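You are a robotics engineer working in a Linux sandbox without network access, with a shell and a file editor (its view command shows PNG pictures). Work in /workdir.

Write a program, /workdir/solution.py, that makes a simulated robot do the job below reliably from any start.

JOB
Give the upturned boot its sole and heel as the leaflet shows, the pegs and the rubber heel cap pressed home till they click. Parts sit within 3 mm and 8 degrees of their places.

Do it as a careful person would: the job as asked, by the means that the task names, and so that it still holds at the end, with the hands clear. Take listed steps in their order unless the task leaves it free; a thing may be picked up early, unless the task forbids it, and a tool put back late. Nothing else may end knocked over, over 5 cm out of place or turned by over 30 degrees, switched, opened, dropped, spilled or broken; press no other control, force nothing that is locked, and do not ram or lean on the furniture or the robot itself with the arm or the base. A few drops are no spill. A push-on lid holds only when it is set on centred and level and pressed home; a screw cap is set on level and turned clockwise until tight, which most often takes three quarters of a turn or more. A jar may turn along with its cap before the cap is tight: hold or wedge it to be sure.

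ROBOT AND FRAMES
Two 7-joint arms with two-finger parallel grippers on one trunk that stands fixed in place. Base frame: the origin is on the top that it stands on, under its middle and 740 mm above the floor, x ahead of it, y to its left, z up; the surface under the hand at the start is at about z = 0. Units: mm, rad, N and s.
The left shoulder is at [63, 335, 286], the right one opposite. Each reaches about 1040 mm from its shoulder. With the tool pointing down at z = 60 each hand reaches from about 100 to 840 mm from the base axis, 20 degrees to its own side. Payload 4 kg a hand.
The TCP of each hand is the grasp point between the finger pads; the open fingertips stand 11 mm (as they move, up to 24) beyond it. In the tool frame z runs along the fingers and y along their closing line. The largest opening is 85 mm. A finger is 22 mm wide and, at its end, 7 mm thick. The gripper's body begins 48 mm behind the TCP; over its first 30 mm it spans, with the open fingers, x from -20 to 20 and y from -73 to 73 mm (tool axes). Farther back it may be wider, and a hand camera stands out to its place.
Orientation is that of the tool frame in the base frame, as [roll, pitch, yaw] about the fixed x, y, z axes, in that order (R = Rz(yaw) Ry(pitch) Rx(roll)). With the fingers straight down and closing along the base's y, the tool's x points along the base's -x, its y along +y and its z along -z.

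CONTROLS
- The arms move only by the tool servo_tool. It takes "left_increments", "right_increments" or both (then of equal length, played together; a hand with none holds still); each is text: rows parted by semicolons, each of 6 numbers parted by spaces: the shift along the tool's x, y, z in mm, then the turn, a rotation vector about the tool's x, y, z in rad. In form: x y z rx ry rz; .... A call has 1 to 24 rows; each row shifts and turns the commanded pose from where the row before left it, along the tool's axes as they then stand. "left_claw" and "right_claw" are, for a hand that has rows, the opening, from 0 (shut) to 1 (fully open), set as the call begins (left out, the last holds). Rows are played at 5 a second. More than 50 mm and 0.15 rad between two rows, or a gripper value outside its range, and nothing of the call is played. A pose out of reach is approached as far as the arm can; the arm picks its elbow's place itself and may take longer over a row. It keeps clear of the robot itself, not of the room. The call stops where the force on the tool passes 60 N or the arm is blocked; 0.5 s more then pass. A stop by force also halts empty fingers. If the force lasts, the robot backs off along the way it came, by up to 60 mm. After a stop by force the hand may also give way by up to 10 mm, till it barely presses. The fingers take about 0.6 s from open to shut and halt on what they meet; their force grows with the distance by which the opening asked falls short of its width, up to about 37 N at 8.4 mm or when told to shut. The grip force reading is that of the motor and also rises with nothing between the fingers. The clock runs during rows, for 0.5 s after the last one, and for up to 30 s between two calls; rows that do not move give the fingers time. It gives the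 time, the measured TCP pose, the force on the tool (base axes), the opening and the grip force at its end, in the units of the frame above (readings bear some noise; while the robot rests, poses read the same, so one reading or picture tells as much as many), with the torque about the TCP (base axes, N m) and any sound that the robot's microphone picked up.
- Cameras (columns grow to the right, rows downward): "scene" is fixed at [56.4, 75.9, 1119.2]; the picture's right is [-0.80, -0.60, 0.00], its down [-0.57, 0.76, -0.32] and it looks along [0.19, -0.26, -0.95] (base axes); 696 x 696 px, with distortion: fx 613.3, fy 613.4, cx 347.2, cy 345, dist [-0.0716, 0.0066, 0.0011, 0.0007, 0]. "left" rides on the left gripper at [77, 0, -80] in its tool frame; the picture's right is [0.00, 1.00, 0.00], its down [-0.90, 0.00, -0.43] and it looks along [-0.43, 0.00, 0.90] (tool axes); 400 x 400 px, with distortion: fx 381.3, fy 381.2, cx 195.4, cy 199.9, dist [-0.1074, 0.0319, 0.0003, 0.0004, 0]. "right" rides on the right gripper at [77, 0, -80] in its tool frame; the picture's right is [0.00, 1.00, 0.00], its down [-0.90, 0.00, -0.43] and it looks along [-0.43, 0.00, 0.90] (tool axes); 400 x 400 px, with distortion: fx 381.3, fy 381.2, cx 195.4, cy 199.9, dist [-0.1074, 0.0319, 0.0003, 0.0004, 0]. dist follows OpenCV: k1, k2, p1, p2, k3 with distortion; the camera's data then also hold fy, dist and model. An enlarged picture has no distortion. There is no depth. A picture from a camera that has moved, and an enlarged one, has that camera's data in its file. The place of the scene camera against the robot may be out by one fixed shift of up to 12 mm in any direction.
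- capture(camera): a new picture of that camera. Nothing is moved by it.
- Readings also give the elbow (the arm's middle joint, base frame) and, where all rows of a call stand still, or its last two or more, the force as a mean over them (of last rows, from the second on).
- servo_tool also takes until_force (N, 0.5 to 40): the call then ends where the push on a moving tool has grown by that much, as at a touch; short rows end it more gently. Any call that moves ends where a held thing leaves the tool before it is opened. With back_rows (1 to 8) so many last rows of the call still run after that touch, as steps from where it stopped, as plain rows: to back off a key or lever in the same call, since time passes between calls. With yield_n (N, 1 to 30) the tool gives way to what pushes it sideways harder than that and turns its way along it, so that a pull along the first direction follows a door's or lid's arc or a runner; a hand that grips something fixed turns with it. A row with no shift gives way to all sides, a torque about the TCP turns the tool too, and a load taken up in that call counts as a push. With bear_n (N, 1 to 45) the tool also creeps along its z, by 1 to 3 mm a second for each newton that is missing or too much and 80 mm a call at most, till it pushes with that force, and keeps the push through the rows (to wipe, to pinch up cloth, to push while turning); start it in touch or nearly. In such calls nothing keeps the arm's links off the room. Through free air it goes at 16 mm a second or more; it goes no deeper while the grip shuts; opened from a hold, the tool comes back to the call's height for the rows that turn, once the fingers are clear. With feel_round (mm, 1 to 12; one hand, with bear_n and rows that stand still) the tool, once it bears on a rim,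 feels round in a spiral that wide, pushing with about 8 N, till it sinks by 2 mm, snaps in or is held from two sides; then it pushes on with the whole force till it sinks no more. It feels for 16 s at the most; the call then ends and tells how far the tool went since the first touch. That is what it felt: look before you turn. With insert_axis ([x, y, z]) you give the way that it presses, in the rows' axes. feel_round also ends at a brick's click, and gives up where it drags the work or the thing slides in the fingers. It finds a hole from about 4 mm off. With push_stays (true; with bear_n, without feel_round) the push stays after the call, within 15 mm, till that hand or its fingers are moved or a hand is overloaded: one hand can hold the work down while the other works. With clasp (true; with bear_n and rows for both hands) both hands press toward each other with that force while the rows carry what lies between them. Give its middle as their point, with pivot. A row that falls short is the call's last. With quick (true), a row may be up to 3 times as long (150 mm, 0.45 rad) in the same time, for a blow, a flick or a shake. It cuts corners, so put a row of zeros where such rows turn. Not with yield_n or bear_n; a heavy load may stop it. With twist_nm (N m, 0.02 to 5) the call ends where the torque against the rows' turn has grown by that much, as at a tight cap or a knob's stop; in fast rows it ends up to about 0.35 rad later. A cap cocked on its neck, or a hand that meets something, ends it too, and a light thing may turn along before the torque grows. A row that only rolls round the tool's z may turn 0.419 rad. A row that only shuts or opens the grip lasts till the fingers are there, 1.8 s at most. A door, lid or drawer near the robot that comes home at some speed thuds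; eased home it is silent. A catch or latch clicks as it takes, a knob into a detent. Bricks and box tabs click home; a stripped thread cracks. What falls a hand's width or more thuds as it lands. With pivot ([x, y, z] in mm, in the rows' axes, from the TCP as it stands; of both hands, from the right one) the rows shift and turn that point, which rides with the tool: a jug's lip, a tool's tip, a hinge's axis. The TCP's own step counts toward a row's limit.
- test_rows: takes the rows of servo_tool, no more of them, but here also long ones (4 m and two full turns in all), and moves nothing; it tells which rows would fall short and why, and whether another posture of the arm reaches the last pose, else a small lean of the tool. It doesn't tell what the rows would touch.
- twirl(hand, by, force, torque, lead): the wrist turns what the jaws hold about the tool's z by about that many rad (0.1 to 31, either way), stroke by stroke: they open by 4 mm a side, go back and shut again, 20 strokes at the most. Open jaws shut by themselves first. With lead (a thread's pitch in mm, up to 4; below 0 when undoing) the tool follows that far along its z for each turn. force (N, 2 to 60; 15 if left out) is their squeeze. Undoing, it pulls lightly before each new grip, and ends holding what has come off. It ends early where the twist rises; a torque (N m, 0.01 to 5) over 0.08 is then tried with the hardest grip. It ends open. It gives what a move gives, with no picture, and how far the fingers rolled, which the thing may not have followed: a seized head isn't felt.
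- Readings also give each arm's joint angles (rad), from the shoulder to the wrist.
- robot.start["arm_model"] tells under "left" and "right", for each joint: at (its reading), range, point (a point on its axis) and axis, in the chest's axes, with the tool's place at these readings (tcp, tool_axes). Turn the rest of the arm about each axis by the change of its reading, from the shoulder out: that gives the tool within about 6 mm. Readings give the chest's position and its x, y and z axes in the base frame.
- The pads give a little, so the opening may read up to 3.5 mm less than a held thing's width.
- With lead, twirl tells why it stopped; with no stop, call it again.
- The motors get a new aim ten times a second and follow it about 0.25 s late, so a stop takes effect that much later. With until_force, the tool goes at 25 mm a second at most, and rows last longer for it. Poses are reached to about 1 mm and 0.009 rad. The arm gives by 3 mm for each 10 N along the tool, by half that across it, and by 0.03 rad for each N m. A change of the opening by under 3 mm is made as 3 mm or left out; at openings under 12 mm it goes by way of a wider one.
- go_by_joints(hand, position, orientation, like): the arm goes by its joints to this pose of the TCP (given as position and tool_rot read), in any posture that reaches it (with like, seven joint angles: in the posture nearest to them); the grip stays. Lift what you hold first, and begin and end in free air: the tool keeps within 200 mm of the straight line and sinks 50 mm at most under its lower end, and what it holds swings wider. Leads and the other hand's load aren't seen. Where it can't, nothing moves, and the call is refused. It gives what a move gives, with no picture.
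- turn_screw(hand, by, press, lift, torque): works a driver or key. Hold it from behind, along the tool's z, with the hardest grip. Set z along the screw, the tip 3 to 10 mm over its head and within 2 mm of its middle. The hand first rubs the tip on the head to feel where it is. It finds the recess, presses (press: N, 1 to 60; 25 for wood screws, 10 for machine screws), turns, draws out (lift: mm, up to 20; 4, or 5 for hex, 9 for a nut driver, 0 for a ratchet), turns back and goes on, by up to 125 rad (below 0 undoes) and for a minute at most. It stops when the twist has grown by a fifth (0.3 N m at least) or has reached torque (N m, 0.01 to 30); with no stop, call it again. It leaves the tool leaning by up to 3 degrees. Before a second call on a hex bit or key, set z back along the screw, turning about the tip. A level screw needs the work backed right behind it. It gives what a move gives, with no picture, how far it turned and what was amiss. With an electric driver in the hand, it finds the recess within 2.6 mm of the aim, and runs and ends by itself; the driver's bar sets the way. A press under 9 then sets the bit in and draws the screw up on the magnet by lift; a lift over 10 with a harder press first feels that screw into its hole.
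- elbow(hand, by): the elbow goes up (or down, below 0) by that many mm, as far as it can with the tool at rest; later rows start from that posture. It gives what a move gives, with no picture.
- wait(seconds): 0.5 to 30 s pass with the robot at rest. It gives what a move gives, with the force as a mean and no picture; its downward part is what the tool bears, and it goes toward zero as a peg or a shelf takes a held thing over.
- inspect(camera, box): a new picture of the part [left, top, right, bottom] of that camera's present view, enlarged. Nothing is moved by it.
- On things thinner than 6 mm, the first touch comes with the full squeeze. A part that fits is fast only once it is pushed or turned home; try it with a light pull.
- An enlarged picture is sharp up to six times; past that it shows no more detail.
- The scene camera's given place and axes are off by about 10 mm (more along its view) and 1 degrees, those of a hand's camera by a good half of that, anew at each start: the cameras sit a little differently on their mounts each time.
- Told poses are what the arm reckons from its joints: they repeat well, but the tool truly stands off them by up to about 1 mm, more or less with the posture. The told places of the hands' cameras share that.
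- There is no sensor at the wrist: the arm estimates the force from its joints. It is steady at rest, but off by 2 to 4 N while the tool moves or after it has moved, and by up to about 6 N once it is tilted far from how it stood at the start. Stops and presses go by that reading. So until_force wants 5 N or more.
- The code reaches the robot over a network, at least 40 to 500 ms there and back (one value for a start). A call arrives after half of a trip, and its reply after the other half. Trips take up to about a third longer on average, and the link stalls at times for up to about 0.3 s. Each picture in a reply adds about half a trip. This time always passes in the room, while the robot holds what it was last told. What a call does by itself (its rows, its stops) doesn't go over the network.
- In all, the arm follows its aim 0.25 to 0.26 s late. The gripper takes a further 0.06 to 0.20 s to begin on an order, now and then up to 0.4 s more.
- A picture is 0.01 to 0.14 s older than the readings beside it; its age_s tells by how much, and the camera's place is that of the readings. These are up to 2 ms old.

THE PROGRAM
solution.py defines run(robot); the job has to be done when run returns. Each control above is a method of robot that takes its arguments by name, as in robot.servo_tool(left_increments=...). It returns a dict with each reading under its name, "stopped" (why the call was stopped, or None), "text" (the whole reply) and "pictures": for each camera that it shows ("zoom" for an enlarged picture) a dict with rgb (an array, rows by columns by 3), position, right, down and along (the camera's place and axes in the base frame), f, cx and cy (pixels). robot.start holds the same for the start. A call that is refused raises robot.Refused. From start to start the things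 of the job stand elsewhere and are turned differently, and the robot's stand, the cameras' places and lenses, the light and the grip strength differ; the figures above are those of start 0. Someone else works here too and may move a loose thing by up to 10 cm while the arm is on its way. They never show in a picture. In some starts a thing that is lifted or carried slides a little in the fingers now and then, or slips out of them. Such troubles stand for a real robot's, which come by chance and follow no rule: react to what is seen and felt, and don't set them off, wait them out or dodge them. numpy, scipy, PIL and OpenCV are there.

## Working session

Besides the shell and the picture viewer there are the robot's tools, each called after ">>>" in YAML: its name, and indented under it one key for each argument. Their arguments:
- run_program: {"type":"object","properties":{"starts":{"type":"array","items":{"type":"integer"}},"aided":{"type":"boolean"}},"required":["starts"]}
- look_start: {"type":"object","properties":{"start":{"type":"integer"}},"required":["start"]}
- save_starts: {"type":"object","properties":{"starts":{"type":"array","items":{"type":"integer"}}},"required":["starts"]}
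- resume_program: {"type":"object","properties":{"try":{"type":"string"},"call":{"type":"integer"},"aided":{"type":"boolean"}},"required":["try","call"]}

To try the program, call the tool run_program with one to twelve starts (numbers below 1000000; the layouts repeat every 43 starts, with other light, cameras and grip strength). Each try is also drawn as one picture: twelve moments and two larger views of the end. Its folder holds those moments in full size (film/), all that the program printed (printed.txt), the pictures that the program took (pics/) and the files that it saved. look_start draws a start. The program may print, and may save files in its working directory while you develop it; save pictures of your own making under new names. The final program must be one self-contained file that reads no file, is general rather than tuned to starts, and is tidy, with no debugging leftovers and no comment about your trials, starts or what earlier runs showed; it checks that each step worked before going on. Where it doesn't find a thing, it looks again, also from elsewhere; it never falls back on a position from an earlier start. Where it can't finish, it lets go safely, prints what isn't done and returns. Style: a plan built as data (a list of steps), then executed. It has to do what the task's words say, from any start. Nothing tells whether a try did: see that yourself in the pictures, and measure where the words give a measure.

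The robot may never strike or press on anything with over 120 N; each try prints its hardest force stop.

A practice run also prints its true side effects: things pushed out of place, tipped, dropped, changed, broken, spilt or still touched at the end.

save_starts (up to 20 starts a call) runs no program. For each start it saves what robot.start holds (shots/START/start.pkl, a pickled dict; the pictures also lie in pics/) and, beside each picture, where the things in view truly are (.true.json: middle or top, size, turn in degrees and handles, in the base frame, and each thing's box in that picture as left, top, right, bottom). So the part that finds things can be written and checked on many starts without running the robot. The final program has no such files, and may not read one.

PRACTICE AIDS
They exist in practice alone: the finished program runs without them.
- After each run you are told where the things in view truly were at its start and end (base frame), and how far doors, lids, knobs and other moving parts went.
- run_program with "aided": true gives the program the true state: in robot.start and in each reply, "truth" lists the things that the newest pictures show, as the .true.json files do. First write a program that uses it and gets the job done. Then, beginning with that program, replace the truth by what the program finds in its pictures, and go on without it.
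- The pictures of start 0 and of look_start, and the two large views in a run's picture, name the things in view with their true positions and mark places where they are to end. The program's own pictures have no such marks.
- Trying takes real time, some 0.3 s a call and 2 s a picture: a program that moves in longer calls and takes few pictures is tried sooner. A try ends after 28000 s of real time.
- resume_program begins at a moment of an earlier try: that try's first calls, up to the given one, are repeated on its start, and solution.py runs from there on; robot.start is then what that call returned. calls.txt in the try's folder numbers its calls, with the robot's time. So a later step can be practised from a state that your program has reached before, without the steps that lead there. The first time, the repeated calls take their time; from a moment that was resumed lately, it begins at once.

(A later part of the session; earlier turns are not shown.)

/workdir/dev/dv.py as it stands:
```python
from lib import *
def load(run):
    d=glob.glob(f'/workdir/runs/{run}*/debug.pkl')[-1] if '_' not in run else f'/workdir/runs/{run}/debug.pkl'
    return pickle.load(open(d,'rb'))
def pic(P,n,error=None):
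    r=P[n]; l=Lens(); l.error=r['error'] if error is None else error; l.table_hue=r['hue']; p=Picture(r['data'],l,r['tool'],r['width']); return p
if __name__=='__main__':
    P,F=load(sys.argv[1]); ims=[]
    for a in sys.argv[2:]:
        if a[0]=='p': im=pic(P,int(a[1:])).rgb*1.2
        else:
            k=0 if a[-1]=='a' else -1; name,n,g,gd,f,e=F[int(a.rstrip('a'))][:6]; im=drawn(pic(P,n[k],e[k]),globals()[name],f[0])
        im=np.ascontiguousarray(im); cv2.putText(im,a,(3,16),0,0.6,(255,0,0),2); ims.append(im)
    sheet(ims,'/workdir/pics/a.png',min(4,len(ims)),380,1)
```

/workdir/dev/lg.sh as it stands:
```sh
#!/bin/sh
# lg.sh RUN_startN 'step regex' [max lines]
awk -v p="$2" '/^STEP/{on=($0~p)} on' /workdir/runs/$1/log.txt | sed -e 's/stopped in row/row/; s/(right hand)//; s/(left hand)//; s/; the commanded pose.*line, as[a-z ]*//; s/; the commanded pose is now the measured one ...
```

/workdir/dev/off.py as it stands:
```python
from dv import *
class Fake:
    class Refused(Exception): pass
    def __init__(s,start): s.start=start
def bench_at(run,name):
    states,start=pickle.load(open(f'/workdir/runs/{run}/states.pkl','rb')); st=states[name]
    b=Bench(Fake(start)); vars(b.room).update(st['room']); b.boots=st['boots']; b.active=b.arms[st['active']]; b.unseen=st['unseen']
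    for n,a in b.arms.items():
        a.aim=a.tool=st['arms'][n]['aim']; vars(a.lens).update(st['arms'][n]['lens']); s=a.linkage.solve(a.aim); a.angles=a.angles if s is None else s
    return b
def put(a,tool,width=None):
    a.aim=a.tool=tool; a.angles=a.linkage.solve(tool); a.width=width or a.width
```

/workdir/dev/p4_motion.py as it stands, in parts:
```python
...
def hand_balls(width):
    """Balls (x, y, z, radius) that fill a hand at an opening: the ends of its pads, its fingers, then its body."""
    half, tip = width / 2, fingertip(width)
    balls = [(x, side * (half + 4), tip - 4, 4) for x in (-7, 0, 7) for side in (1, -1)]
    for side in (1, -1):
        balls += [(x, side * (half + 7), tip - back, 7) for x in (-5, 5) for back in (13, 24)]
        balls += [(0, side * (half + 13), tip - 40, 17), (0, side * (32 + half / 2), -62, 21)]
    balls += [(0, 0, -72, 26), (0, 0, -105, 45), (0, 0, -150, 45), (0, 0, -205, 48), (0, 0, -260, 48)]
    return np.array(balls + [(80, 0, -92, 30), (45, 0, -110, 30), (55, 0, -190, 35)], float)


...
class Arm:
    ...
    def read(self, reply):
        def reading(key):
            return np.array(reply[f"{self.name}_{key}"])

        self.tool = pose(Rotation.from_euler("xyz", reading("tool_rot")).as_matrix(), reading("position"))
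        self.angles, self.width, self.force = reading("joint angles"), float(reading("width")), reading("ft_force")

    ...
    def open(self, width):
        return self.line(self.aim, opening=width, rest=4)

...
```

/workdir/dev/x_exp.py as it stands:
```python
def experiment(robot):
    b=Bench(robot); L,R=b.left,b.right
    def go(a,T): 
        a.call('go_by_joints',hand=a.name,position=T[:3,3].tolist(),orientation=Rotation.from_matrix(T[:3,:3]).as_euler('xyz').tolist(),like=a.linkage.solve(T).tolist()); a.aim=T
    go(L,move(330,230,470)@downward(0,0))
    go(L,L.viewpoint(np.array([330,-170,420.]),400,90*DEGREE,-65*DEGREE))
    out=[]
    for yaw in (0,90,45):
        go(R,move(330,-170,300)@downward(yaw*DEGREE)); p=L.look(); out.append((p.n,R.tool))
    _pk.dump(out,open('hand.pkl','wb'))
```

View /workdir/pics/a.png

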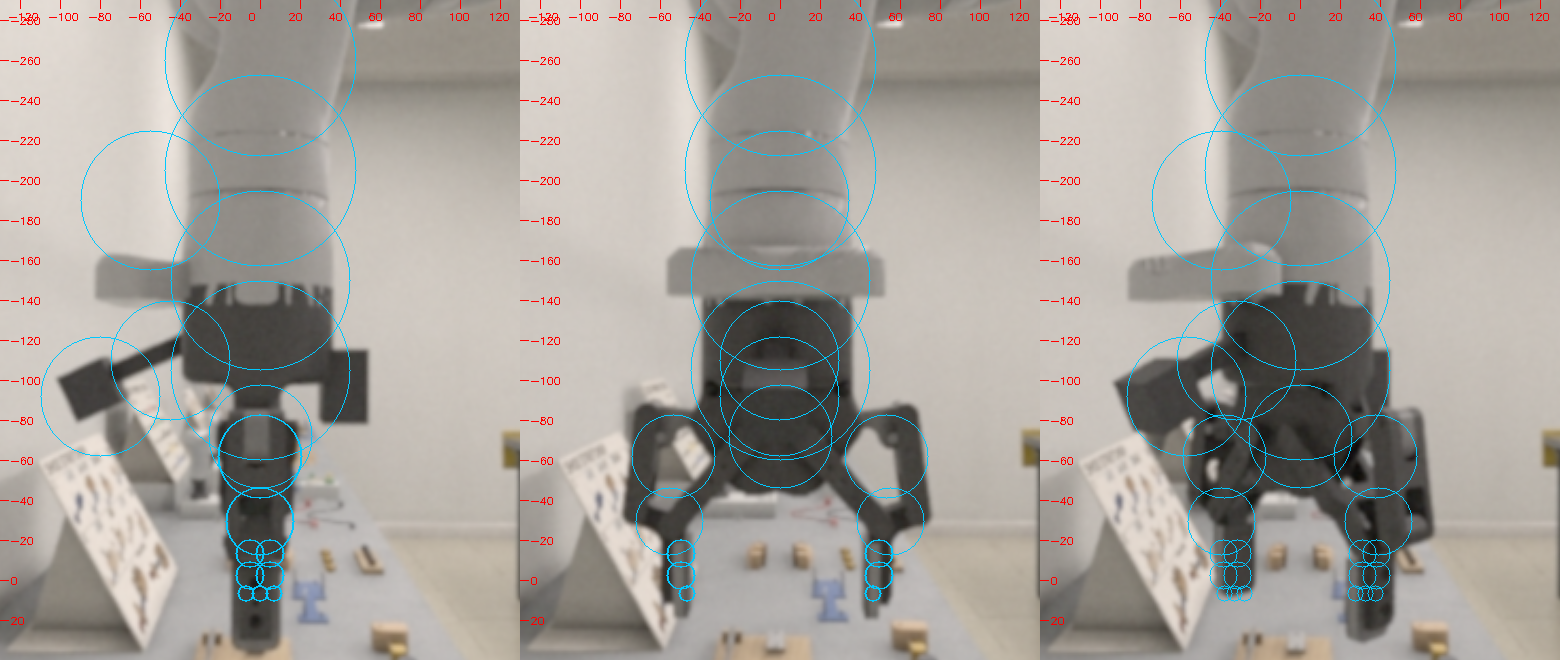

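```bash
cd /workdir && python3 - <<'E'
def sub(path, old, new, count=1):
    s=open(path).read()
    assert old in s, (path, old)
    open(path,'w').write(s.replace(old,new,count))
sub('dev/p4_motion.py','''    return np.array(balls + [(80, 0, -92, 30), (45, 0, -110, 30), (55, 0, -190, 35)], float)''',
'''    balls += [(83, 0, -95, 24), (52, 0, -110, 20), (58, 25, -153, 27), (58, -25, -153, 27), (-42, 0, -97, 27)]
    return np.array(balls, float)''')
sub('dev/p4_motion.py','(0, 0, -105, 45), (0, 0, -150, 45), (0, 0, -205, 48), (0, 0, -260, 48)]','(0, 0, -112, 42), (0, 0, -160, 44), (0, 0, -210, 45), (0, 0, -260, 48)]')
E
dev/lg.sh 025_start6 'shank' 400 175 | sed "s/{'until_force.*}//" | sed 's/err \[[^]]*\]//' | grep -v "sup 0\.[0-6]" | cut -c1-135 | sed -n '12,70p'
```

```text
 r line t352 #144 [ 338.8 -165.1 40.1]  w11.9 F[-0. 1. 0.] {'opening': 0.0} 
 r line t355 #145 [ 338.8 -165.1 85.1]  w11.9 F[ 4. 0. -2.] 
 fit50 SHANK p[52] (338.90 -164.32 61.92 | -0.26 0.94 91.31) sup 0.97 moved [ 0.14 -0.19 -0.06 -0.28 0.97 -0.07]
 r travel t361 #148 [317.2 12.7 192.8]  w0.0 F[ 0. 1. -2.] stopped : the held thing left the tool heard: thud
>>> fitting the steel shank: the right arm was stopped on its way: stopped : the held thing left the tool
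 r line t363 #149 [ 343.2 -143.6 262.5]  w0.0 F[ 0. 1. -2.] {'opening': 0.0} 
 r travel t366 #150 [ 353.8 -158.3 129.4]  w0.0 F[ 3. 1. -0.] 
 r line t368 #151 [ 353.8 -158.3 129.4]  w84.8 F[ 2. 3. -0.] {'opening': 85.0} 
 r travel t374 #154 [297.7 -5.4 273.2]  w84.8 F[ 1. 3. -1.] 
 r travel t378 #156 [400.2 -87.6 137.9]  w84.8 F[ 2. 0. -1.] 
 fit57 SHANK p[55] (385.61 -84.63 2.47 | -0.01 0.04 93.93) sup 1.00 moved [ -0.29 5.87 -14.53 -0.01 0.04 -2.07]
 fit58 SHANK p[56] (385.37 -84.68 1.91 | -0.24 -0.15 93.76) sup 1.00 moved [-0.04 0.25 -0.56 -0.23 -0.18 -0.16]
 grip right (-9.65 0.00 24.21 | 180.00 -45.00 0.00) pitch 45 cost 0.0 side -1 cpu 0.3
 r travel t394 #161 [ 387.9 -126.2 66.6]  w84.8 F[ 2. 2. -0.] 
 r line t396 #162 [ 387.9 -126.2 66.6]  w21.3 F[ 2. 2. -0.] {'opening': 21.0} 
 fit59 None p[56, 57] (385.51 -84.53 2.31 | -0.69 0.28 93.97) sup 1.00 moved [ 0.15 -0.14 0.39 -0.44 0.43 0.21]
 r line t398 #164 [ 386.8 -110.9 48.2]  w21.3 F[ 2. 1. -2.]  
 r line t401 #165 [385.9 -94.1 26.6]  w21.3 F[4. 2. 1.]  
 r line t403 #166 [385.9 -94.1 26.6]  w11.9 F[4. 2. 1.] {'opening': 0.0} 
 r line t405 #167 [385.9 -94.1 71.6]  w11.9 F[ 1. 2. -3.] 
 fit60 None p[58] (385.07 -84.41 47.92 | -0.58 0.57 94.39) sup 0.96 moved [ 0.02 -0.09 0.31 0.1 0.28 0.31]
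>>> steel shank: set_down
 r travel t408 #169 [430. -60. 85.2]  w11.9 F[ 3. 3. -0.] 
 r line t412 #170 [430. -60. 25.2]  w11.9 F[3. 2. 1.]  
 r line t414 #171 [430. -60. 25.2]  w20.8 F[ 1. 2. -0.] {'opening': 21.0} 
 r line t416 #172 [ 433.9 -107.6 86. ]  w20.8 F[ 2. 4. -3.] 
>>> steel shank: attempt returned False
 r travel t419 #173 [447.9 -66.7 128.2]  w20.8 F[ 2. 1. -2.] 
 r line t421 #174 [447.9 -66.7 128.2]  w85.3 F[ 2. 1. -2.] {'opening': 85.0} 
 fit61 SHANK p[59] (429.44 -50.47 1.49 | 0.00 0.00 94.92) sup 1.00 moved [ 0.31 -0.19 -7.01 0. 0. -1.08]
 fit62 SHANK p[60] (429.45 -50.41 1.64 | 0.05 0.09 94.90) sup 1.00 moved [ 0.06 -0.02 0.15 0.04 0.08 -0.02]
 grip right (15.84 -0.00 20.85 | 180.00 -60.00 180.00) pitch 60 cost 0.0 side -1 cpu 0.2
 r travel t439 #178 [424.8 4.3 63. ]  w85.3 F[ 3. 4. -1.] 
 r line t441 #179 [424.8 4.3 63. ]  w20.8 F[ 3. 4. -1.] {'opening': 21.0} 
 fit63 None p[60, 61] (429.43 -50.54 2.06 | -0.20 0.01 94.95) sup 1.00 moved [-0.13 0.04 0.42 -0.24 -0.08 0.05]
 r line t444 #181 [426.2 -14.1 44.5]  w20.8 F[ 1. 3. -2.]  
 r line t447 #182 [428. -34.8 22.9]  w20.8 F[ 1. 4. -1.]  
 r line t449 #183 [428. -34.8 22.9]  w11.9 F[ 1. 4. -1.] {'opening': 0.0} 
 r line t451 #184 [428. -34.8 67.9]  w11.9 F[ 1. 1. -2.] 
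 fit64 None p[62] (429.39 -51.27 46.97 | -0.61 -0.11 95.77) sup 0.70 moved [ 0.32 -0.48 -0.29 -0.42 -0.12 0.82]
>>> steel shank: set_down
 r travel t466 #187 [ 610. -300. 94.6]  w11.9 F[2. 3. 0.] 
 r line t470 #188 [ 610. -300. 34.6]  w11.9 F[ 2. 3. -1.]  
 r line t472 #189 [ 610. -300. 34.6]  w20.8 F[ 2. 3. -1.] {'opening': 21.0} 
 r line t474 #190 [ 614.2 -351.5 95.4]  w20.8 F[3. 2. 0.] 
>>> steel shank: attempt returned False
 r travel t481 #192 [ 584.5 -284.3 128.2]  w20.8 F[ 1. 2. -1.] 
 r line t483 #193 [ 584.5 -284.3 128.2]  w84.8 F[ 1. 2. -1.] {'opening': 85.0} 
 fit67 SHANK p[63] (607.11 -294.89 -1.06 | -0.03 0.02 89.77) sup 1.00 moved [-0.46 0.52 -9.56 -0.03 0.02 -0.23]
 fit68 SHANK p[64] (607.19 -294.85 -1.11 | -0.14 0.14 89.88) sup 1.00 moved [ 0.04 -0.08 -0.05 -0.12 0.12 0.11]
 grip right (0.00 0.00 23.65 | 180.00 0.00 0.00) pitch 0 cost 0.0 side 1 cpu 0.0
 r travel t490 #196 [ 607.2 -294.5 69.7]  w84.8 F[ 0. 3. -0.] 
 r line t493 #197 [ 607.2 -294.5 69.7]  w20.8 F[ 0. 3. -0.] {'opening': 21.0} 
 fit69 SHANK p[64, 65] (607.07 -295.02 -0.16 | -0.75 -0.88 89.78) sup 1.00 moved [-0.33 0.3 -0.72 -0.61 -1.02 -0.11]
 r line t495 #199 [ 606.4 -295.7 48.9]  w20.8 F[ 1. 3. -1.]  
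 r line t497 #200 [ 606.8 -295.4 24.9]  w20.8 F[ 1. 1. -0.]  
 r line t499 #201 [ 606.8 -295.4 24.9]  w0.0 F[-0. 1. 4.] {'opening': 0.0} 
 r line t502 #202 [ 606.8 -295.4 24.9]  w20.8 F[ 0. 2. -1.] {'opening': 21.0} 
>>> fitting the steel shank: the fingers did not close on it
```

```bash
cd /workdir && grep -n "60 N\|force on the tool passed\|overload" runs/025_start10/log.txt | cut -c1-260; n=$(grep -n "60 N\|force on the tool passed\|overload" runs/025_start10/log.txt | head -1 | cut -d: -f1); sed -n "$((n-9)),$((n+3))p" runs/025_start10/log.txt | cut -c1-190
```

```text
272:  r line t502 #236 [122.   96.3  26.3] err [ 0.36 -0.55 -0.02 -0.21 -0.03  0.07] w0.0 F[-2.  1. -1.] {'opening': 0.0} stopped in row 1 (right hand): the force on the tool passed its limit at 60 N (the readings are from after the stop); the commanded pose i
273:  r line t505 #237 [121.5  96.7  26.4] err [-0.34 -0.24 -0.07  0.02  0.   -0.11] w14.8 F[-2.  1. -1.] {'opening': 15.0}  stops so far: 1, the hardest at 60 N
275:  r line t507 #238 [121.5  96.7  61.4] err [-0.17 -0.16 -0.34  0.02  0.   -0.11] w14.8 F[-1.  3. -1.] {'until_force': 15.0}  stops so far: 1, the hardest at 60 N
276:  r travel t510 #239 [247.9 124.1 216.8] err [ 0.2   0.42 -0.21 -0.23 -0.12  0.05] w14.8 F[-3.  3. -1.]   stops so far: 1, the hardest at 60 N
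277:  r line t512 #240 [247.9 124.1 216.8] err [ 0.02  0.14 -0.17 -0.23 -0.23  0.05] w84.8 F[-3.  3. -1.] {'opening': 85.0}  stops so far: 1, the hardest at 60 N
278:  r travel t518 #243 [117.5  81.6 105.1] err [-0.15 -0.05 -0.02 -0.23 -0.    0.05] w84.8 F[-1.  2.  1.]   stops so far: 1, the hardest at 60 N
287:  r travel t524 #246 [106.9 133.8  70.5] err [ 0.15  0.22  0.14 -0.09 -0.05  0.  ] w85.2 F[ 0.  0. -1.]   stops so far: 1, the hardest at 60 N
288:  r line t527 #247 [106.9 133.8  70.5] err [ 0.02  0.04  0.16 -0.09 -0.05  0.  ] w14.8 F[ 0.  0. -1.] {'opening': 15.0}  stops so far: 1, the hardest at 60 N
290:  r line t529 #249 [106.3 126.1  50.5] err [ 0.18  0.25 -0.03  0.06 -0.1  -0.21] w14.8 F[-0.  2.  0.] {'until_force': 15.0}  stops so far: 1, the hardest at 60 N
291:  r line t531 #250 [106.1 124.2  26.6] err [-0.03  0.11 -0.34  0.06 -0.1  -0.21] w14.8 F[-0.  2. -1.] {'until_force': 8.0}  stops so far: 1, the hardest at 60 N
292:  r line t533 #251 [106.1 124.2  26.6] err [ 0.92  0.37 -2.92  0.06  0.24 -0.15] w0.0 F[-1.  1.  4.] {'opening': 0.0}  stops so far: 1, the hardest at 60 N
293:  r line t536 #252 [106.1 124.2  26.6] err [ 1.48  0.59 -3.77  0.18  0.24 -0.15] w15.1 F[-2.  1.  1.] {'opening': 15.0}  stops so far: 1, the hardest at 60 N
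295:  r line t538 #253 [106.1 124.2  61.6] err [ 0.17 -0.22  0.15  0.06  0.24 -0.15] w14.8 F[-1.  2. -2.] {'until_force': 15.0}  stops so far: 1, the hardest at 60 N
296:  r line t541 #254 [106.1 124.2 121.6] err [ 0.22  0.28 -0.06  0.06  0.3  -0.15] w14.8 F[-2.  3. -1.] {'until_force': 10.0}  stops so far: 1, the hardest at 60 N
  r travel t490 #228 [120.2  81.2 105. ] err [-0.23  0.36 -0.07 -0.02 -0.12  0.14] w85.2 F[-1.  2.  1.]   
   fit85 PEG p[71] (121.03 91.57 0.36 | -1.03 89.45 79.24) sup 0.97 moved [-5.2  -0.26  0.44 -2.27 -0.55  0.  ]
   fit86 PEG p[72] (121.08 91.62 0.90 | -0.31 88.35 80.01) sup 1.00 moved [-0.87 -0.03  0.06 -0.05 -1.1   0.  ]
  grip right (-21.64 0.00 5.31 | 0.00 -80.00 180.00) pitch 10 cost 0.0 side 1 cpu 1.3
  r travel t494 #231 [120.4  87.4  70.4] err [ 0.14 -0.31  0.63 -0.18 -0.13 -0.06] w85.2 F[-2.  2.  1.]   
  r line t496 #232 [120.4  87.4  70.4] err [ 0.2  -0.31  0.34 -0.18 -0.13 -0.06] w14.8 F[-1.  2.  1.] {'opening': 15.0}  
   fit87 PEG p[72, 73] (121.19 91.61 1.16 | -0.27 88.45 80.07) sup 1.00 moved [ 0.81 -0.09 -0.12 -0.02  0.1   0.  ]
  r line t499 #234 [121.2  91.5  49.8] err [-0.02  0.23  0.12 -0.19 -0.03 -0.05] w14.8 F[-2.  2. -0.] {'until_force': 15.0}  
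  r line t501 #235 [122.   96.3  26.3] err [ 0.16 -0.02  0.35 -0.19 -0.03 -0.05] w14.8 F[-3.  2. -0.] {'until_force': 8.0}  
  r line t502 #236 [122.   96.3  26.3] err [ 0.36 -0.55 -0.02 -0.21 -0.03  0.07] w0.0 F[-2.  1. -1.] {'opening': 0.0} stopped in row 1 (right hand): the force on the tool passed its limit at
  r line t505 #237 [121.5  96.7  26.4] err [-0.34 -0.24 -0.07  0.02  0.   -0.11] w14.8 F[-2.  1. -1.] {'opening': 15.0}  stops so far: 1, the hardest at 60 N
>>> fitting the peg 1: the fingers did not close on it
  r line t507 #238 [121.5  96.7  61.4] err [-0.17 -0.16 -0.34  0.02  0.   -0.11] w14.8 F[-1.  3. -1.] {'until_force': 15.0}  stops so far: 1, the hardest at 60 N
```

```bash
cd /workdir && ls dev && wc -l dev/p*.py && cat build.sh && cat dev/p1_*.py dev/p2_*.py
```

```text
base0.py
boot17.pkl
colstat.py
dv.py
fit1.py
fit2.py
fit3.py
fit4.py
fix17.npy
fix17left.npy
fix17right.npy
handview.py
holes17.npy
holes17left.npy
holes17right.npy
k0.py
kin1.py
kin2.py
lg.sh
lib.py
mont.py
off.py
old1
ortho_scene.py
p1_geometry.py
p2_shapes.py
p3_vision.py
p4_motion.py
p5_job.py
p6_parts.py
p7_steps.py
p8_run.py
refit.py
t1.py
t2.py
t3.py
t4.py
t5.py
truth.py
v0.py
vd.py
x_debug.py
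x_exp.py
   96 dev/p1_geometry.py
  136 dev/p2_shapes.py
  275 dev/p3_vision.py
  368 dev/p4_motion.py
  148 dev/p5_job.py
  144 dev/p6_parts.py
  437 dev/p7_steps.py
   45 dev/p8_run.py
 1649 total
#!/bin/sh
# build.sh [final|exp]
cd /workdir
case "$1" in
final) cat dev/p[0-8]_*.py > solution.py;;
exp) cat dev/p[0-8]_*.py dev/x_exp.py dev/x_debug.py > solution.py;;
*) cat dev/p[0-8]_*.py dev/x_debug.py > solution.py;;
esac
python3 -m py_compile solution.py && wc -l solution.py
"""Gives the upturned boot its pegs, shank, filler, soles, heel lifts and heel cap.

The hands' cameras find each part by its colour and outline and measure its pose by its edges. Each part is measured
where it lies, again in the fingers, and once more on the boot. Lengths are in mm, poses are 4 x 4 matrices.
"""
from collections import namedtuple
from itertools import product

import cv2
import numpy as np
from scipy.interpolate import CubicSpline
from scipy.linalg import block_diag
from scipy.ndimage import gaussian_filter1d
from scipy.optimize import least_squares
from scipy.spatial.transform import Rotation


# ---------------------------------------------------------------------------------------------------------- geometry

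UP = np.array([0.0, 0.0, 1.0])
DEGREE = np.pi / 180


def first(choice):
    return choice[0]


def length(vectors):
    return np.linalg.norm(vectors, axis=-1)


def unit(vectors):
    return np.asarray(vectors, float) / np.maximum(length(vectors), 1e-9)[..., None]


def turn(vector):
    """The rotation matrix of a rotation vector."""
    return cv2.Rodrigues(np.asarray(vector, float))[0]


def pose(rotation=np.eye(3), position=(0, 0, 0)):
    matrix = np.eye(4)
    matrix[:3, :3], matrix[:3, 3] = rotation, position
    return matrix


def move(x=0.0, y=0.0, z=0.0, roll=0.0, pitch=0.0, yaw=0.0):
    return pose(turn([0, 0, yaw]) @ turn([0, pitch, 0]) @ turn([roll, 0, 0]), (x, y, z))


def nudge(step):
    """The pose of a shift and a rotation vector."""
    return pose(turn(step[3:]), step[:3])


def inverse(frame):
    return pose(frame[:3, :3].T, -frame[:3, :3].T @ frame[:3, 3])


def apply(frame, points):
    return np.asarray(points, float) @ frame[:3, :3].T + frame[:3, 3]


def gap(start, end):
    """The shift and the rotation vector that lead from one pose to another, in the axes of the first."""
    between = inverse(start) @ end
    return np.r_[between[:3, 3], Rotation.from_matrix(between[:3, :3]).as_rotvec()]


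def raised(frame, height):
    return move(z=height) @ frame


def backed(tool, distance):
    return tool @ move(z=-distance)


def heading(frame):
    return np.arctan2(frame[1, 0], frame[0, 0])


def downward(yaw=0.0, pitch=0.0):
    """A tool that points down with its camera's side toward yaw; a positive pitch swings the fingers to that side."""
    return move(yaw=yaw, roll=np.pi) @ move(pitch=pitch)


def box_distance(points, low, high):
    """Signed distance of points from a box."""
    beyond = np.maximum(np.subtract(low, points), np.subtract(points, high))
    return length(np.maximum(beyond, 0)) + np.minimum(beyond.max(-1), 0)


def rod_distance(points, start, end):
    """Distance of points from a straight piece of line."""
    axis, offset = np.subtract(end, start), points - np.asarray(start, float)
    return length(offset - np.clip(offset @ axis / (axis @ axis), 0, 1)[..., None] * axis)


# ------------------------------------------------------------------------------------------------------------ shapes
# The boot's frame has its origin in the rear peg hole, x toward the toe and z up. Soles, lifts and the cap have theirs
# under their rear hole, the other parts under their middle.

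INSOLE = [(-12.4, 0), (-11, -9.2), (-5.4, -16.1), (5, -20.6), (20, -23.7), (40, -25.7), (58, -26.9), (76, -28.5),
          (94, -29.8), (112, -30.1), (130.1, -28.5), (146.4, -24.3), (158.6, -18.2), (167, -10.7), (171, -0.1),
          (170.6, 10.2), (165.5, 19.4), (155.9, 25.4), (141.9, 29.8), (126, 31.5), (110, 31.4), (93.9, 29.5),
          (77.9, 26.9), (66, 25.1), (56, 24.5), (40, 24.6), (20, 23.5), (5, 20.7), (-5.4, 16.1), (-11, 9.2)]
HOLES = [(22, -12), (22, 12), (0, 0)]
HEEL_MIDDLE = np.mean(HOLES, axis=0)
BREAST = 36.0           # where the flat front of the heel lies
SEAT_HEIGHT = 142.6     # of the boot's heel seat above the table
RAMP = np.arctan2(9.42, 54.7)
PEG_LENGTH, PEG_RADIUS, PEG_CHAMFER, PEG_DEPTH = 34.5, 3.0, 1.2, 8.0
PEG_TOP = PEG_LENGTH - PEG_DEPTH

# A colour as log(red / green), log(blue / green) and log(green), each less that of the table, and their tolerances.
Colour = namedtuple("Colour", "red blue light hue_spread light_spread", defaults=(0.06, 0.35))


def arch(x):
    """Height of the insole along the boot."""
    return np.interp(x, [39.3, 94, 141, 241], [0, 9.42, 9.42, -4.2])


def resample(loop, spacing):
    """Evenly spaced points along a closed polygon."""
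    loop = np.vstack([loop, loop[:1]])
    run = np.r_[0, np.cumsum(length(np.diff(loop, axis=0)))]
    spots = np.linspace(0, run[-1], int(run[-1] / spacing), endpoint=False)
    return np.c_[np.interp(spots, run, loop[:, 0]), np.interp(spots, run, loop[:, 1])]


def sole_outline(margin):
    knots = np.array(INSOLE + INSOLE[:1])
    run = np.r_[0, np.cumsum(length(np.diff(knots, axis=0)))]
    curve, spots = CubicSpline(run, knots, bc_type="periodic"), np.arange(0, run[-1], 0.5)
    return curve(spots) + margin * unit(curve(spots, 1))[:, ::-1] * [1, -1]


def heel_outline(margin):
    outline = sole_outline(margin)
    return outline[outline[:, 0] <= BREAST + 0.25]


def rounded_box(x, y, size_x, size_y, radius):
    angles = (np.arange(64) + 0.5) * np.pi / 32
    ring = np.c_[np.cos(angles), np.sin(angles)]
    return (x, y) + np.sign(ring) * (size_x / 2 - radius, size_y / 2 - radius) + radius * ring


def peg_holes(radius):
    return [rounded_box(x, y, 2 * radius, 2 * radius, radius) for x, y in HOLES]


class Plate:
    """A flat or arched part, given by the outlines in its upper face (all anticlockwise)."""

    def __init__(self, outline, thickness, colour, holes=(), pockets=(), arched=False, top=None):
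        self.outline, self.holes, self.thickness, self.colour = outline, holes, thickness, colour
        self.top = thickness if top is None else top
        self.arched = arched
        self.size = np.ptp(outline[:, 0])
        self.middle = self.on_top((outline.min(0) + outline.max(0))[None] / 2)[0]
        loops = [(outline, 1, 1.2 + self.size / 80)] + [(loop, -1, 1.3) for loop in holes]
        edges = []
        for loop, side, spacing in loops + [(loop, -1, 4.0) for loop in pockets]:
            fine = self.on_top(resample(loop, spacing / 4))
            tangents = unit(np.roll(fine, -1, axis=0) - np.roll(fine, 1, axis=0))
            edges.append(np.c_[fine, tangents, side * np.cross(tangents, UP), np.full(len(fine), side > 0)][::4])
        edges = np.vstack(edges)
        self.points, self.tangents, self.outward = edges[:, :3], edges[:, 3:6], edges[:, 6:9]
        self.walls = edges[:, 9] * thickness
        self.inner = (self.points - 2.0 * self.outward)[self.walls > 0]

    def on_top(self, places):
        return np.c_[places, self.top + self.arched * arch(places[:, 0])]

    def reshaped(self, factor):
        """The part with its width scaled by a factor; -1 turns it over."""
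        sign = int(np.sign(factor))
        outline, *holes = [loop[::sign] * [1, factor] for loop in [self.outline, *self.holes]]
        return Plate(outline, self.thickness, self.colour, holes, arched=sign * self.arched)

    def edges(self, eye):
        """Points on the edges seen from the eye, their tangents, outward directions and the walls under them."""
        return self.points, self.tangents, self.outward, self.walls


class Peg:
    """A chamfered dowel along z."""

    size, colour, arched = PEG_LENGTH, Colour(0.42, -0.2, -0.05, 0.12, 0.5), False
    middle = PEG_LENGTH / 2 * UP
    inner = np.outer(np.arange(2, PEG_LENGTH - 1), UP)

    def edges(self, eye):
        """The silhouette from the eye: two straight sides and the two rounded ends."""
        view = unit(self.middle - eye)
        side = unit(np.cross(view, UP))
        along = np.cross(side, view)
        heights = np.outer(np.linspace(2, PEG_LENGTH - 2, 26), UP)
        points = [heights + PEG_RADIUS * side, heights - PEG_RADIUS * side]
        outward = [np.tile(side, (26, 1)), np.tile(-side, (26, 1))]
        angles = np.linspace(25, 155, 9) * DEGREE
        for end, sign in ((0, -1), (PEG_LENGTH, 1)):
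            normals = np.outer(np.cos(angles), side) + sign * np.outer(np.sin(angles), along)
            spokes = unit(normals * [1, 1, 0])
            face = end * UP + (PEG_RADIUS - PEG_CHAMFER) * spokes
            shoulder = (end - sign * PEG_CHAMFER) * UP + PEG_RADIUS * spokes
            points.append(np.where(np.sum((face - shoulder) * normals, axis=1, keepdims=True) > 0, face, shoulder))
            outward.append(normals)
        points, outward = np.vstack(points), np.vstack(outward)
        tangents = np.cross(view, outward)
        tangents[:52] = UP
        return points, tangents, outward, np.zeros(len(points))


BOOT = Plate(sole_outline(0), 7.0, Colour(0.33, -0.175, 0.27), peg_holes(3.25), arched=True, top=0,
             pockets=[rounded_box(66.5, 0, 52, 14, 3.2), rounded_box(118, 3.5, 44, 42, 8.2)])
PEG_BLOCK = Plate(rounded_box(0, 0, 140, 40, 0.5), 16.0, Colour(0.125, 0.155, 0.03, 0.05))
PEG = Peg()
LYING = move(-PEG_LENGTH / 2, 0, PEG_RADIUS, pitch=np.pi / 2)       # a peg's pose when it lies on the origin
# How a loose peg looks from above, lying and standing, with its pose in that outline's frame.
PEG_OUTLINES = [(Plate(rounded_box(0, 0, PEG_LENGTH, 6, 1), PEG_RADIUS, PEG.colour), LYING),
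                (Plate(rounded_box(0, 0, 7, 7, 3.5), 25.0, PEG.colour), move())]
SHANK = Plate(rounded_box(0, 0, 50, 12, 3.1), 1.5, Colour(0.17, 0.12, 0.45, 0.035, 0.4))
CORK = Plate(rounded_box(0, 0, 42, 40, 8.3), 4.0, Colour(0.48, -0.33, 0.03, 0.08))
MIDSOLE = Plate(sole_outline(1.5), 4.0, Colour(0.48, -0.32, 0.1, 0.07), peg_holes(3.5), arched=True)
OUTSOLE = Plate(sole_outline(1.5), 4.5, Colour(0.25, 0.115, -0.68), peg_holes(3.5), arched=True)
BROWN_LIFT = Plate(heel_outline(0.5), 4.4, Colour(0.55, -0.085, -0.5, 0.08), peg_holes(3.55))
CREAM_LIFT = Plate(heel_outline(-0.33), 4.4, Colour(0.26, -0.085, 0.46), peg_holes(3.55))
RED_LIFT = Plate(heel_outline(-1.1), 4.4, Colour(0.92, 0.01, -0.66, 0.14), peg_holes(3.55))
CAP = Plate(heel_outline(-1.63), 6.6, Colour(0.245, 0.115, -0.65))
```

```bash
cd /workdir && cat dev/p3_*.py
```

```text
# ------------------------------------------------------------------------------------------------------------ vision

# A measured pose, its covariance (shift and turn about the shape's middle), the share of the shape's edges that were
# found, and how far they lie off in the last picture.
Fit = namedtuple("Fit", "pose doubt support misfit")
Hint = namedtuple("Hint", "score pose")


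def fingertip(width):
    """How far the fingertips stand beyond the TCP at an opening."""
    return np.sqrt(57.15 ** 2 - (width / 2 - 5.3) ** 2) - 32.5


def camera_pose(data):
    axes = np.c_[data["right"], data["down"], data["along"]]
    return pose(Rotation.from_matrix(axes).as_matrix(), data["position"])


def shades(rgb):
    """log(red / green), log(blue / green) and log(green) of colours."""
    logs = np.log(np.maximum(rgb, 0) + 4)
    return np.stack([logs[..., 0] - logs[..., 1], logs[..., 2] - logs[..., 1], logs[..., 1]], axis=-1)


class Lens:
    """What is learned about one camera: the error of its mount and the hue in which it shows the table."""

    def __init__(self):
        self.error = np.eye(4)
        self.hues = np.empty((0, 2))
        self.table_hue = np.array([-0.2, -0.1])

    def learn_hue(self, picture):
        hues = picture.shades[::6, ::6, :2].reshape(-1, 2)
        self.hues = np.vstack([self.hues, hues[(hues[:, 0] < -0.06) & (hues[:, 1] < 0.04)]])
        if len(self.hues) > 400:
            greenness = -self.hues.sum(1)
            self.table_hue = np.median(self.hues[greenness >= np.percentile(greenness, 70)], axis=0)
            for _ in range(4):
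                self.table_hue = self.hues[length(self.hues - self.table_hue) < 0.06].mean(0)


class Picture:
    """One picture with its camera's geometry. tool and width place the fingers; balls stand for arms in the view."""

    def __init__(self, data, lens, tool=None, width=None, balls=np.empty((0, 4))):
        self.lens, self.tool, self.width = lens, tool, width
        self.told = camera_pose(data)
        self.focal = np.array([data["f"], data.get("fy", data["f"])])
        self.centre = np.array([data["cx"], data["cy"]]) - 0.5
        self.distortion = np.array(data.get("dist", np.zeros(5)))
        self.rgb = cv2.GaussianBlur(np.float32(data["rgb"]), (0, 0), 0.6)
        self.shades = shades(cv2.GaussianBlur(self.rgb, (0, 0), 0.8))
        grid = np.stack(np.meshgrid(*[np.linspace(0, len(self.rgb) - 1, 80)] * 2), axis=-1)
        rays, offsets = self.rays(grid), balls[:, :3] - self.camera[:3, 3]
        hidden = self.behind_fingers(self.camera[:3, 3] + 300 * rays)
        hidden |= np.any(rays @ offsets.T > np.sqrt(np.maximum(length(offsets) ** 2 - balls[:, 3] ** 2, 0)), axis=1)
        self.clear = cv2.resize(np.float32(~hidden).reshape(80, 80), self.rgb.shape[1::-1])

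    @property
    def camera(self):
        return self.told @ self.lens.error

    def project(self, points):
        """Pixels of points; those far off the view come out as -1."""
        local = apply(inverse(self.camera), points)
        depth = np.maximum(local[..., 2], 1e-3)
        x, y = local[..., 0] / depth, local[..., 1] / depth
        (k1, k2, p1, p2, _), r = self.distortion, x * x + y * y
        gain = 1 + k1 * r + k2 * r * r
        flat = np.stack([x * gain + 2 * p1 * x * y + p2 * (r + 2 * x * x),
                         y * gain + 2 * p2 * x * y + p1 * (r + 2 * y * y)], axis=-1)
        return np.where((r < 1.2)[..., None], flat * self.focal + self.centre, -1).astype(np.float32)

    def behind_fingers(self, points):
        hidden = np.zeros(points.shape[:-1], bool)
        if self.tool is not None:
            eye = apply(inverse(self.tool), self.camera[:3, 3])
            rays = apply(inverse(self.tool), points) - eye + 1e-6
            half, tip = self.width / 2, fingertip(self.width)
            for side, (deep, low) in product((1, -1), ((9, tip + 0.7), (16, tip - 5), (30, tip - 32))):
                corners = np.array([[-12, side * (half - 0.3), -60], [12, side * (half + deep), low]]) - eye
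                first, second = corners[0] / rays, corners[1] / rays
                enter, leave = np.minimum(first, second).max(-1), np.maximum(first, second).min(-1)
                hidden |= (enter < leave) & (enter < 1)
        return hidden

    def sample(self, image, points):
        """The values of an image of this picture at a grid of points, and which of the points are in the frame."""
        pixels = self.project(points)
        inside = np.all((pixels >= 0) & (pixels <= np.array(image.shape[1::-1]) - 1), axis=-1)
        values = cv2.remap(image, pixels.reshape(len(points), -1, 2), None, cv2.INTER_LINEAR)
        return values.reshape(points.shape[:-1] + image.shape[2:]), inside

    def table(self):
        """Which pixels show the table."""
        return (length(self.shades[..., :2] - self.lens.table_hue) < 0.06) & (self.clear > 0.9)

    def likeness(self, colour):
        """How well each pixel matches a colour, from 0 to 1."""
        misfit = (length(self.shades[..., :2] - self.lens.table_hue - colour[:2]) / colour.hue_spread) ** 2
        table = self.table()
        if table.mean() > 0.04:
            light = self.shades[..., 2] - np.median(self.shades[..., 2][table])
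            misfit += ((light - colour.light) / colour.light_spread) ** 2
        glare = (self.rgb.min(-1) > 225) & (colour.light > 0.35)
        return np.float32(np.maximum(1 / (1 + (misfit / 2) ** 2), 0.8 * glare) * self.clear)

    def rays(self, pixels):
        matrix = np.array([[self.focal[0], 0, self.centre[0]], [0, self.focal[1], self.centre[1]], [0, 0, 1]])
        flat = cv2.undistortPoints(np.float64(pixels).reshape(-1, 1, 2), matrix, self.distortion).reshape(-1, 2)
        return unit(np.c_[flat, np.ones(len(flat))]) @ self.camera[:3, :3].T

    def ground(self, mask, height=0.0):
        """Where the rays of the marked pixels meet a level plane; those that run nearly level are left out."""
        rays, eye = self.rays(np.argwhere(mask)[:, ::-1]) if mask.any() else np.empty((0, 3)), self.camera[:3, 3]
        rays = rays[rays[:, 2] < -0.3]
        return eye + rays * ((height - eye[2]) / rays[:, 2:])

    def trace(self, shape, frame, reach, keep):
        """Looks across each edge of a posed shape for where the shape's own colour ends.

        Gives the edge points and their directions across the view, how far out the edge was found, how far out the
        foot of its wall would show, how distinct it is, and the size of a pixel.
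        """
        eye = apply(inverse(frame), self.camera[:3, 3])
        points, tangents, outward, walls = shape.edges(eye)
        across = unit(np.cross(tangents, points - eye))
        across *= np.sign(np.sum(across * outward, axis=1))[:, None]
        foot = np.maximum(-walls * across[:, 2], 0)
        pixel = length(shape.middle - eye) / self.focal[0]
        step = max(pixel / 2, reach / 16)
        offsets = np.arange(-reach - 7 * step, reach + foot.max() + 7 * step, step)
        lines = points[:, None] + offsets[:, None] * across[:, None]
        strips = lines[:, :, None] + np.linspace(-1, 1, 5)[:, None] * max(pixel, 0.6) * tangents[:, None, None]
        colours, inside = self.sample(self.rgb, apply(frame, strips))
        profile = colours.mean(2)

        def in_view(spots):
            return ~self.behind_fingers(apply(frame, spots)) & keep(spots)

        own, shown = self.sample(self.rgb, apply(frame, shape.inner)[:, None])
        shown = shown[:, 0] & in_view(shape.inner)
        seen = inside.all((1, 2)) & in_view(points) & in_view(points + (0.4 + pixel) * across) & (shown.sum() > 3)
        if not seen.any():
            return np.empty((0, 10))
        change = np.log(profile + 10) - np.log(np.median(own[shown, 0], axis=0) + 10)
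        light = change.mean(-1, keepdims=True)
        change = (change - light) / 0.11 + light / 0.6
        rise = length(gaussian_filter1d(change, 2.0, axis=1, order=1, mode="nearest"))
        rise = rise / np.hypot(1, rise / 0.25) / (1 + np.sum(np.roll(change, 5, axis=1) ** 2, axis=-1))
        astray = offsets - np.clip(offsets, 0, foot[:, None])
        peak = (rise * np.exp(-(astray / (reach + step)) ** 2))[:, 5:-7].argmax(1) + 5
        rows = np.arange(len(points))
        distinct = np.clip(rise[rows, peak] / 0.04, 0, 1)
        slope = length(gaussian_filter1d(profile, 2.0, axis=1, order=1, mode="nearest"))
        for _ in range(4):
            peak = peak - 1 + slope[rows[:, None], peak[:, None] + [-1, 0, 1]].argmax(1)
        before, top, after = slope[rows[:, None], peak[:, None] + [-1, 0, 1]].T
        found = offsets[peak] + step * np.clip((after - before) / np.maximum(4 * top - 2 * (before + after), 1e-6), -1, 1)
        return np.c_[points, across, found, foot, distinct, np.full(len(points), pixel)][seen]


def everywhere(points):
    return np.ones(points.shape[:-1], bool)


def doubt(x, y, z, roll, pitch, yaw):
    return np.diag(np.square([x, y, z, roll, pitch, yaw]))


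def doubt_at(frame, spread):
    """A covariance of shift and turn as it shows in another frame of the same rigid body."""
    rotation, position = frame[:3, :3].T, frame[:3, 3]
    change = np.block([[rotation, rotation @ np.cross(position, np.eye(3))], [np.zeros((3, 3)), rotation]])
    return change @ spread @ change.T


def fit(shape, pictures, guess, guess_doubt, reach=4.0, keep=everywhere):
    """The pose near a guess that lays a shape's edges on those in some pictures. keep picks the points that can show.

    The last picture counts as exact. The others may be shifted against it by what an arm errs, and the shape may show
    a little fatter or thinner than it is. The support is that of the picture which agrees least.
    """
    about, frame, earlier = move(*shape.middle), guess, pictures[:-1]
    slack = [0.12] + [0.4 if picture.lens is pictures[-1].lens else 1.5 for picture in earlier for _ in range(3)]
    prior = block_diag(np.linalg.inv(guess_doubt), np.diag(1 / np.square(slack)))
    step = np.zeros(len(prior))
    for round_ in range(9):
        span = max(reach * 0.68 ** round_, max(slack) + 0.4)
        traces = [picture.trace(shape, frame, span, keep) for picture in pictures]
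        if min(map(len, traces)) < 10:
            return Fit(guess, guess_doubt, 0.0, np.inf)
        edges, source = np.vstack(traces), np.repeat(np.arange(len(traces)), [len(trace) for trace in traces])
        points, across, (found, foot, distinct, pixel) = edges[:, :3], edges[:, 3:6], edges[:, 6:].T
        slopes = np.column_stack([across, np.cross(points - shape.middle, across), np.ones(len(edges))]
                                 + [across * (source == index)[:, None] for index in range(len(earlier))])
        noise = 0.08 + 0.25 * pixel
        trust = np.minimum(1, 30 / np.bincount(source)[source]) * distinct / noise ** 2
        drift = np.r_[gap(guess @ about, frame @ about), np.zeros(len(slack))]
        step[:6] = 0
        for scale in span * np.array([0.8, 0.5, 0.3, 0.3]):
            miss = found - slopes @ step
            miss -= np.clip(miss, 0, foot) if round_ < 2 else foot * (miss > foot / 2)
            weights = trust / (1 + (miss / np.maximum(scale, 1.5 * noise)) ** 2) ** 2
            firmness = slopes.T @ (weights[:, None] * slopes) + prior
            step += np.linalg.solve(firmness, slopes.T @ (weights * miss) - prior @ (drift + step))
        frame = frame @ about @ nudge(step[:6]) @ inverse(about)
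    agrees = (np.abs(miss) < 3 * noise) & (distinct > 0.5)
    return Fit(frame, np.linalg.inv(firmness)[:6, :6], np.min(np.bincount(source, agrees) / np.bincount(source)),
               np.minimum(np.abs(miss), 0.4)[source == len(earlier)].mean())


def relief(picture, frame, half_length, half_width):
    """How uneven the brightness is across a strip round the origin of a frame."""
    across = np.linspace(-1, 1, 60)
    strip = [[(x, y * half_width, 0) for x in np.linspace(-half_length, half_length, 30)] for y in across]
    profile = picture.sample(picture.shades, apply(frame, strip))[0][..., 2].mean(1)
    return np.std(profile - np.polyval(np.polyfit(across, profile, 2), across))


def open_hole(picture, frame):
    """Whether a picture shows an empty peg hole at the origin of a frame."""
    circle = np.array([(np.cos(angle), np.sin(angle), 0) for angle in np.arange(12) * np.pi / 6])
    inside, around = np.median(picture.sample(picture.shades, apply(frame, [1.2 * circle, 7 * circle]))[0][..., 2], axis=1)
    return inside < around - 0.8


def spot(shape, picture, height, near=None, radius=0.0, count=3):
    """The best places for a level shape whose top is at a height, by colour: anywhere in the picture, or near a point."""
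    cell = max(0.8, shape.size / 100)
    margin = shape.size / 2 + 12
    likeness = picture.likeness(shape.colour)
    if near is None:
        extent = picture.ground(cv2.blur(likeness, (3, 3)) > 0.5, height)[:, :2]
        if len(extent) < 8:
            return []
        low, high = np.maximum(extent.min(0), -700) - margin, np.minimum(extent.max(0), 850) + margin
    else:
        low, high = near[:2] - radius - margin, near[:2] + radius + margin
    if np.any(high - low < 2 * margin):
        return []
    x, y = np.meshgrid(np.arange(low[0], high[0] + cell, cell), np.arange(low[1], high[1] + cell, cell))
    plane = np.stack([x, y, np.full_like(x, height)], axis=-1)
    view, inside = picture.sample(likeness, plane)
    view *= inside
    half = int(margin / cell)
    best, best_yaw = -1.0, 0.0
    for yaw in np.arange(0, 360, 6) * DEGREE:
        score = cv2.matchTemplate(view, stencil(shape, yaw, cell, half), cv2.TM_CCORR)
        best, best_yaw = np.maximum(score, best), np.where(score > best, yaw, best_yaw)
    hints = []
    for _ in range(count):
        _, score, _, (column, row) = cv2.minMaxLoc(best)
        place = move(*plane[row + half, column + half], yaw=best_yaw[row, column]) @ move(*-shape.middle)
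        hints.append(Hint(score, place))
        cv2.circle(best, (column, row), int(0.5 * shape.size / cell), -1, -1)
    return [hint for hint in hints if hint.score > 0.15]


def stencil(shape, yaw, cell, half):
    """Weights that add up the likeness inside a turned shape and take off that around it and in its holes."""
    def filled(loops):
        mask = np.zeros((2 * half + 1, 2 * half + 1), np.uint8)
        for loop in loops:
            corners = (loop - shape.middle[:2]) @ turn(yaw * UP)[:2, :2].T / cell + half
            cv2.fillPoly(mask, [np.int32(np.round(corners * 16))], 1, shift=4)
        return mask > 0

    body, holes = filled([shape.outline]), filled(shape.holes)
    outside = cv2.distanceTransform(np.uint8(~body), cv2.DIST_L2, 3) * cell
    ring, body = (outside > 2) & (outside < 9), body & ~holes
    return np.float32(body / body.sum() - 1.6 * ring / ring.sum() - 0.12 * holes / max(holes.sum(), 1))
```

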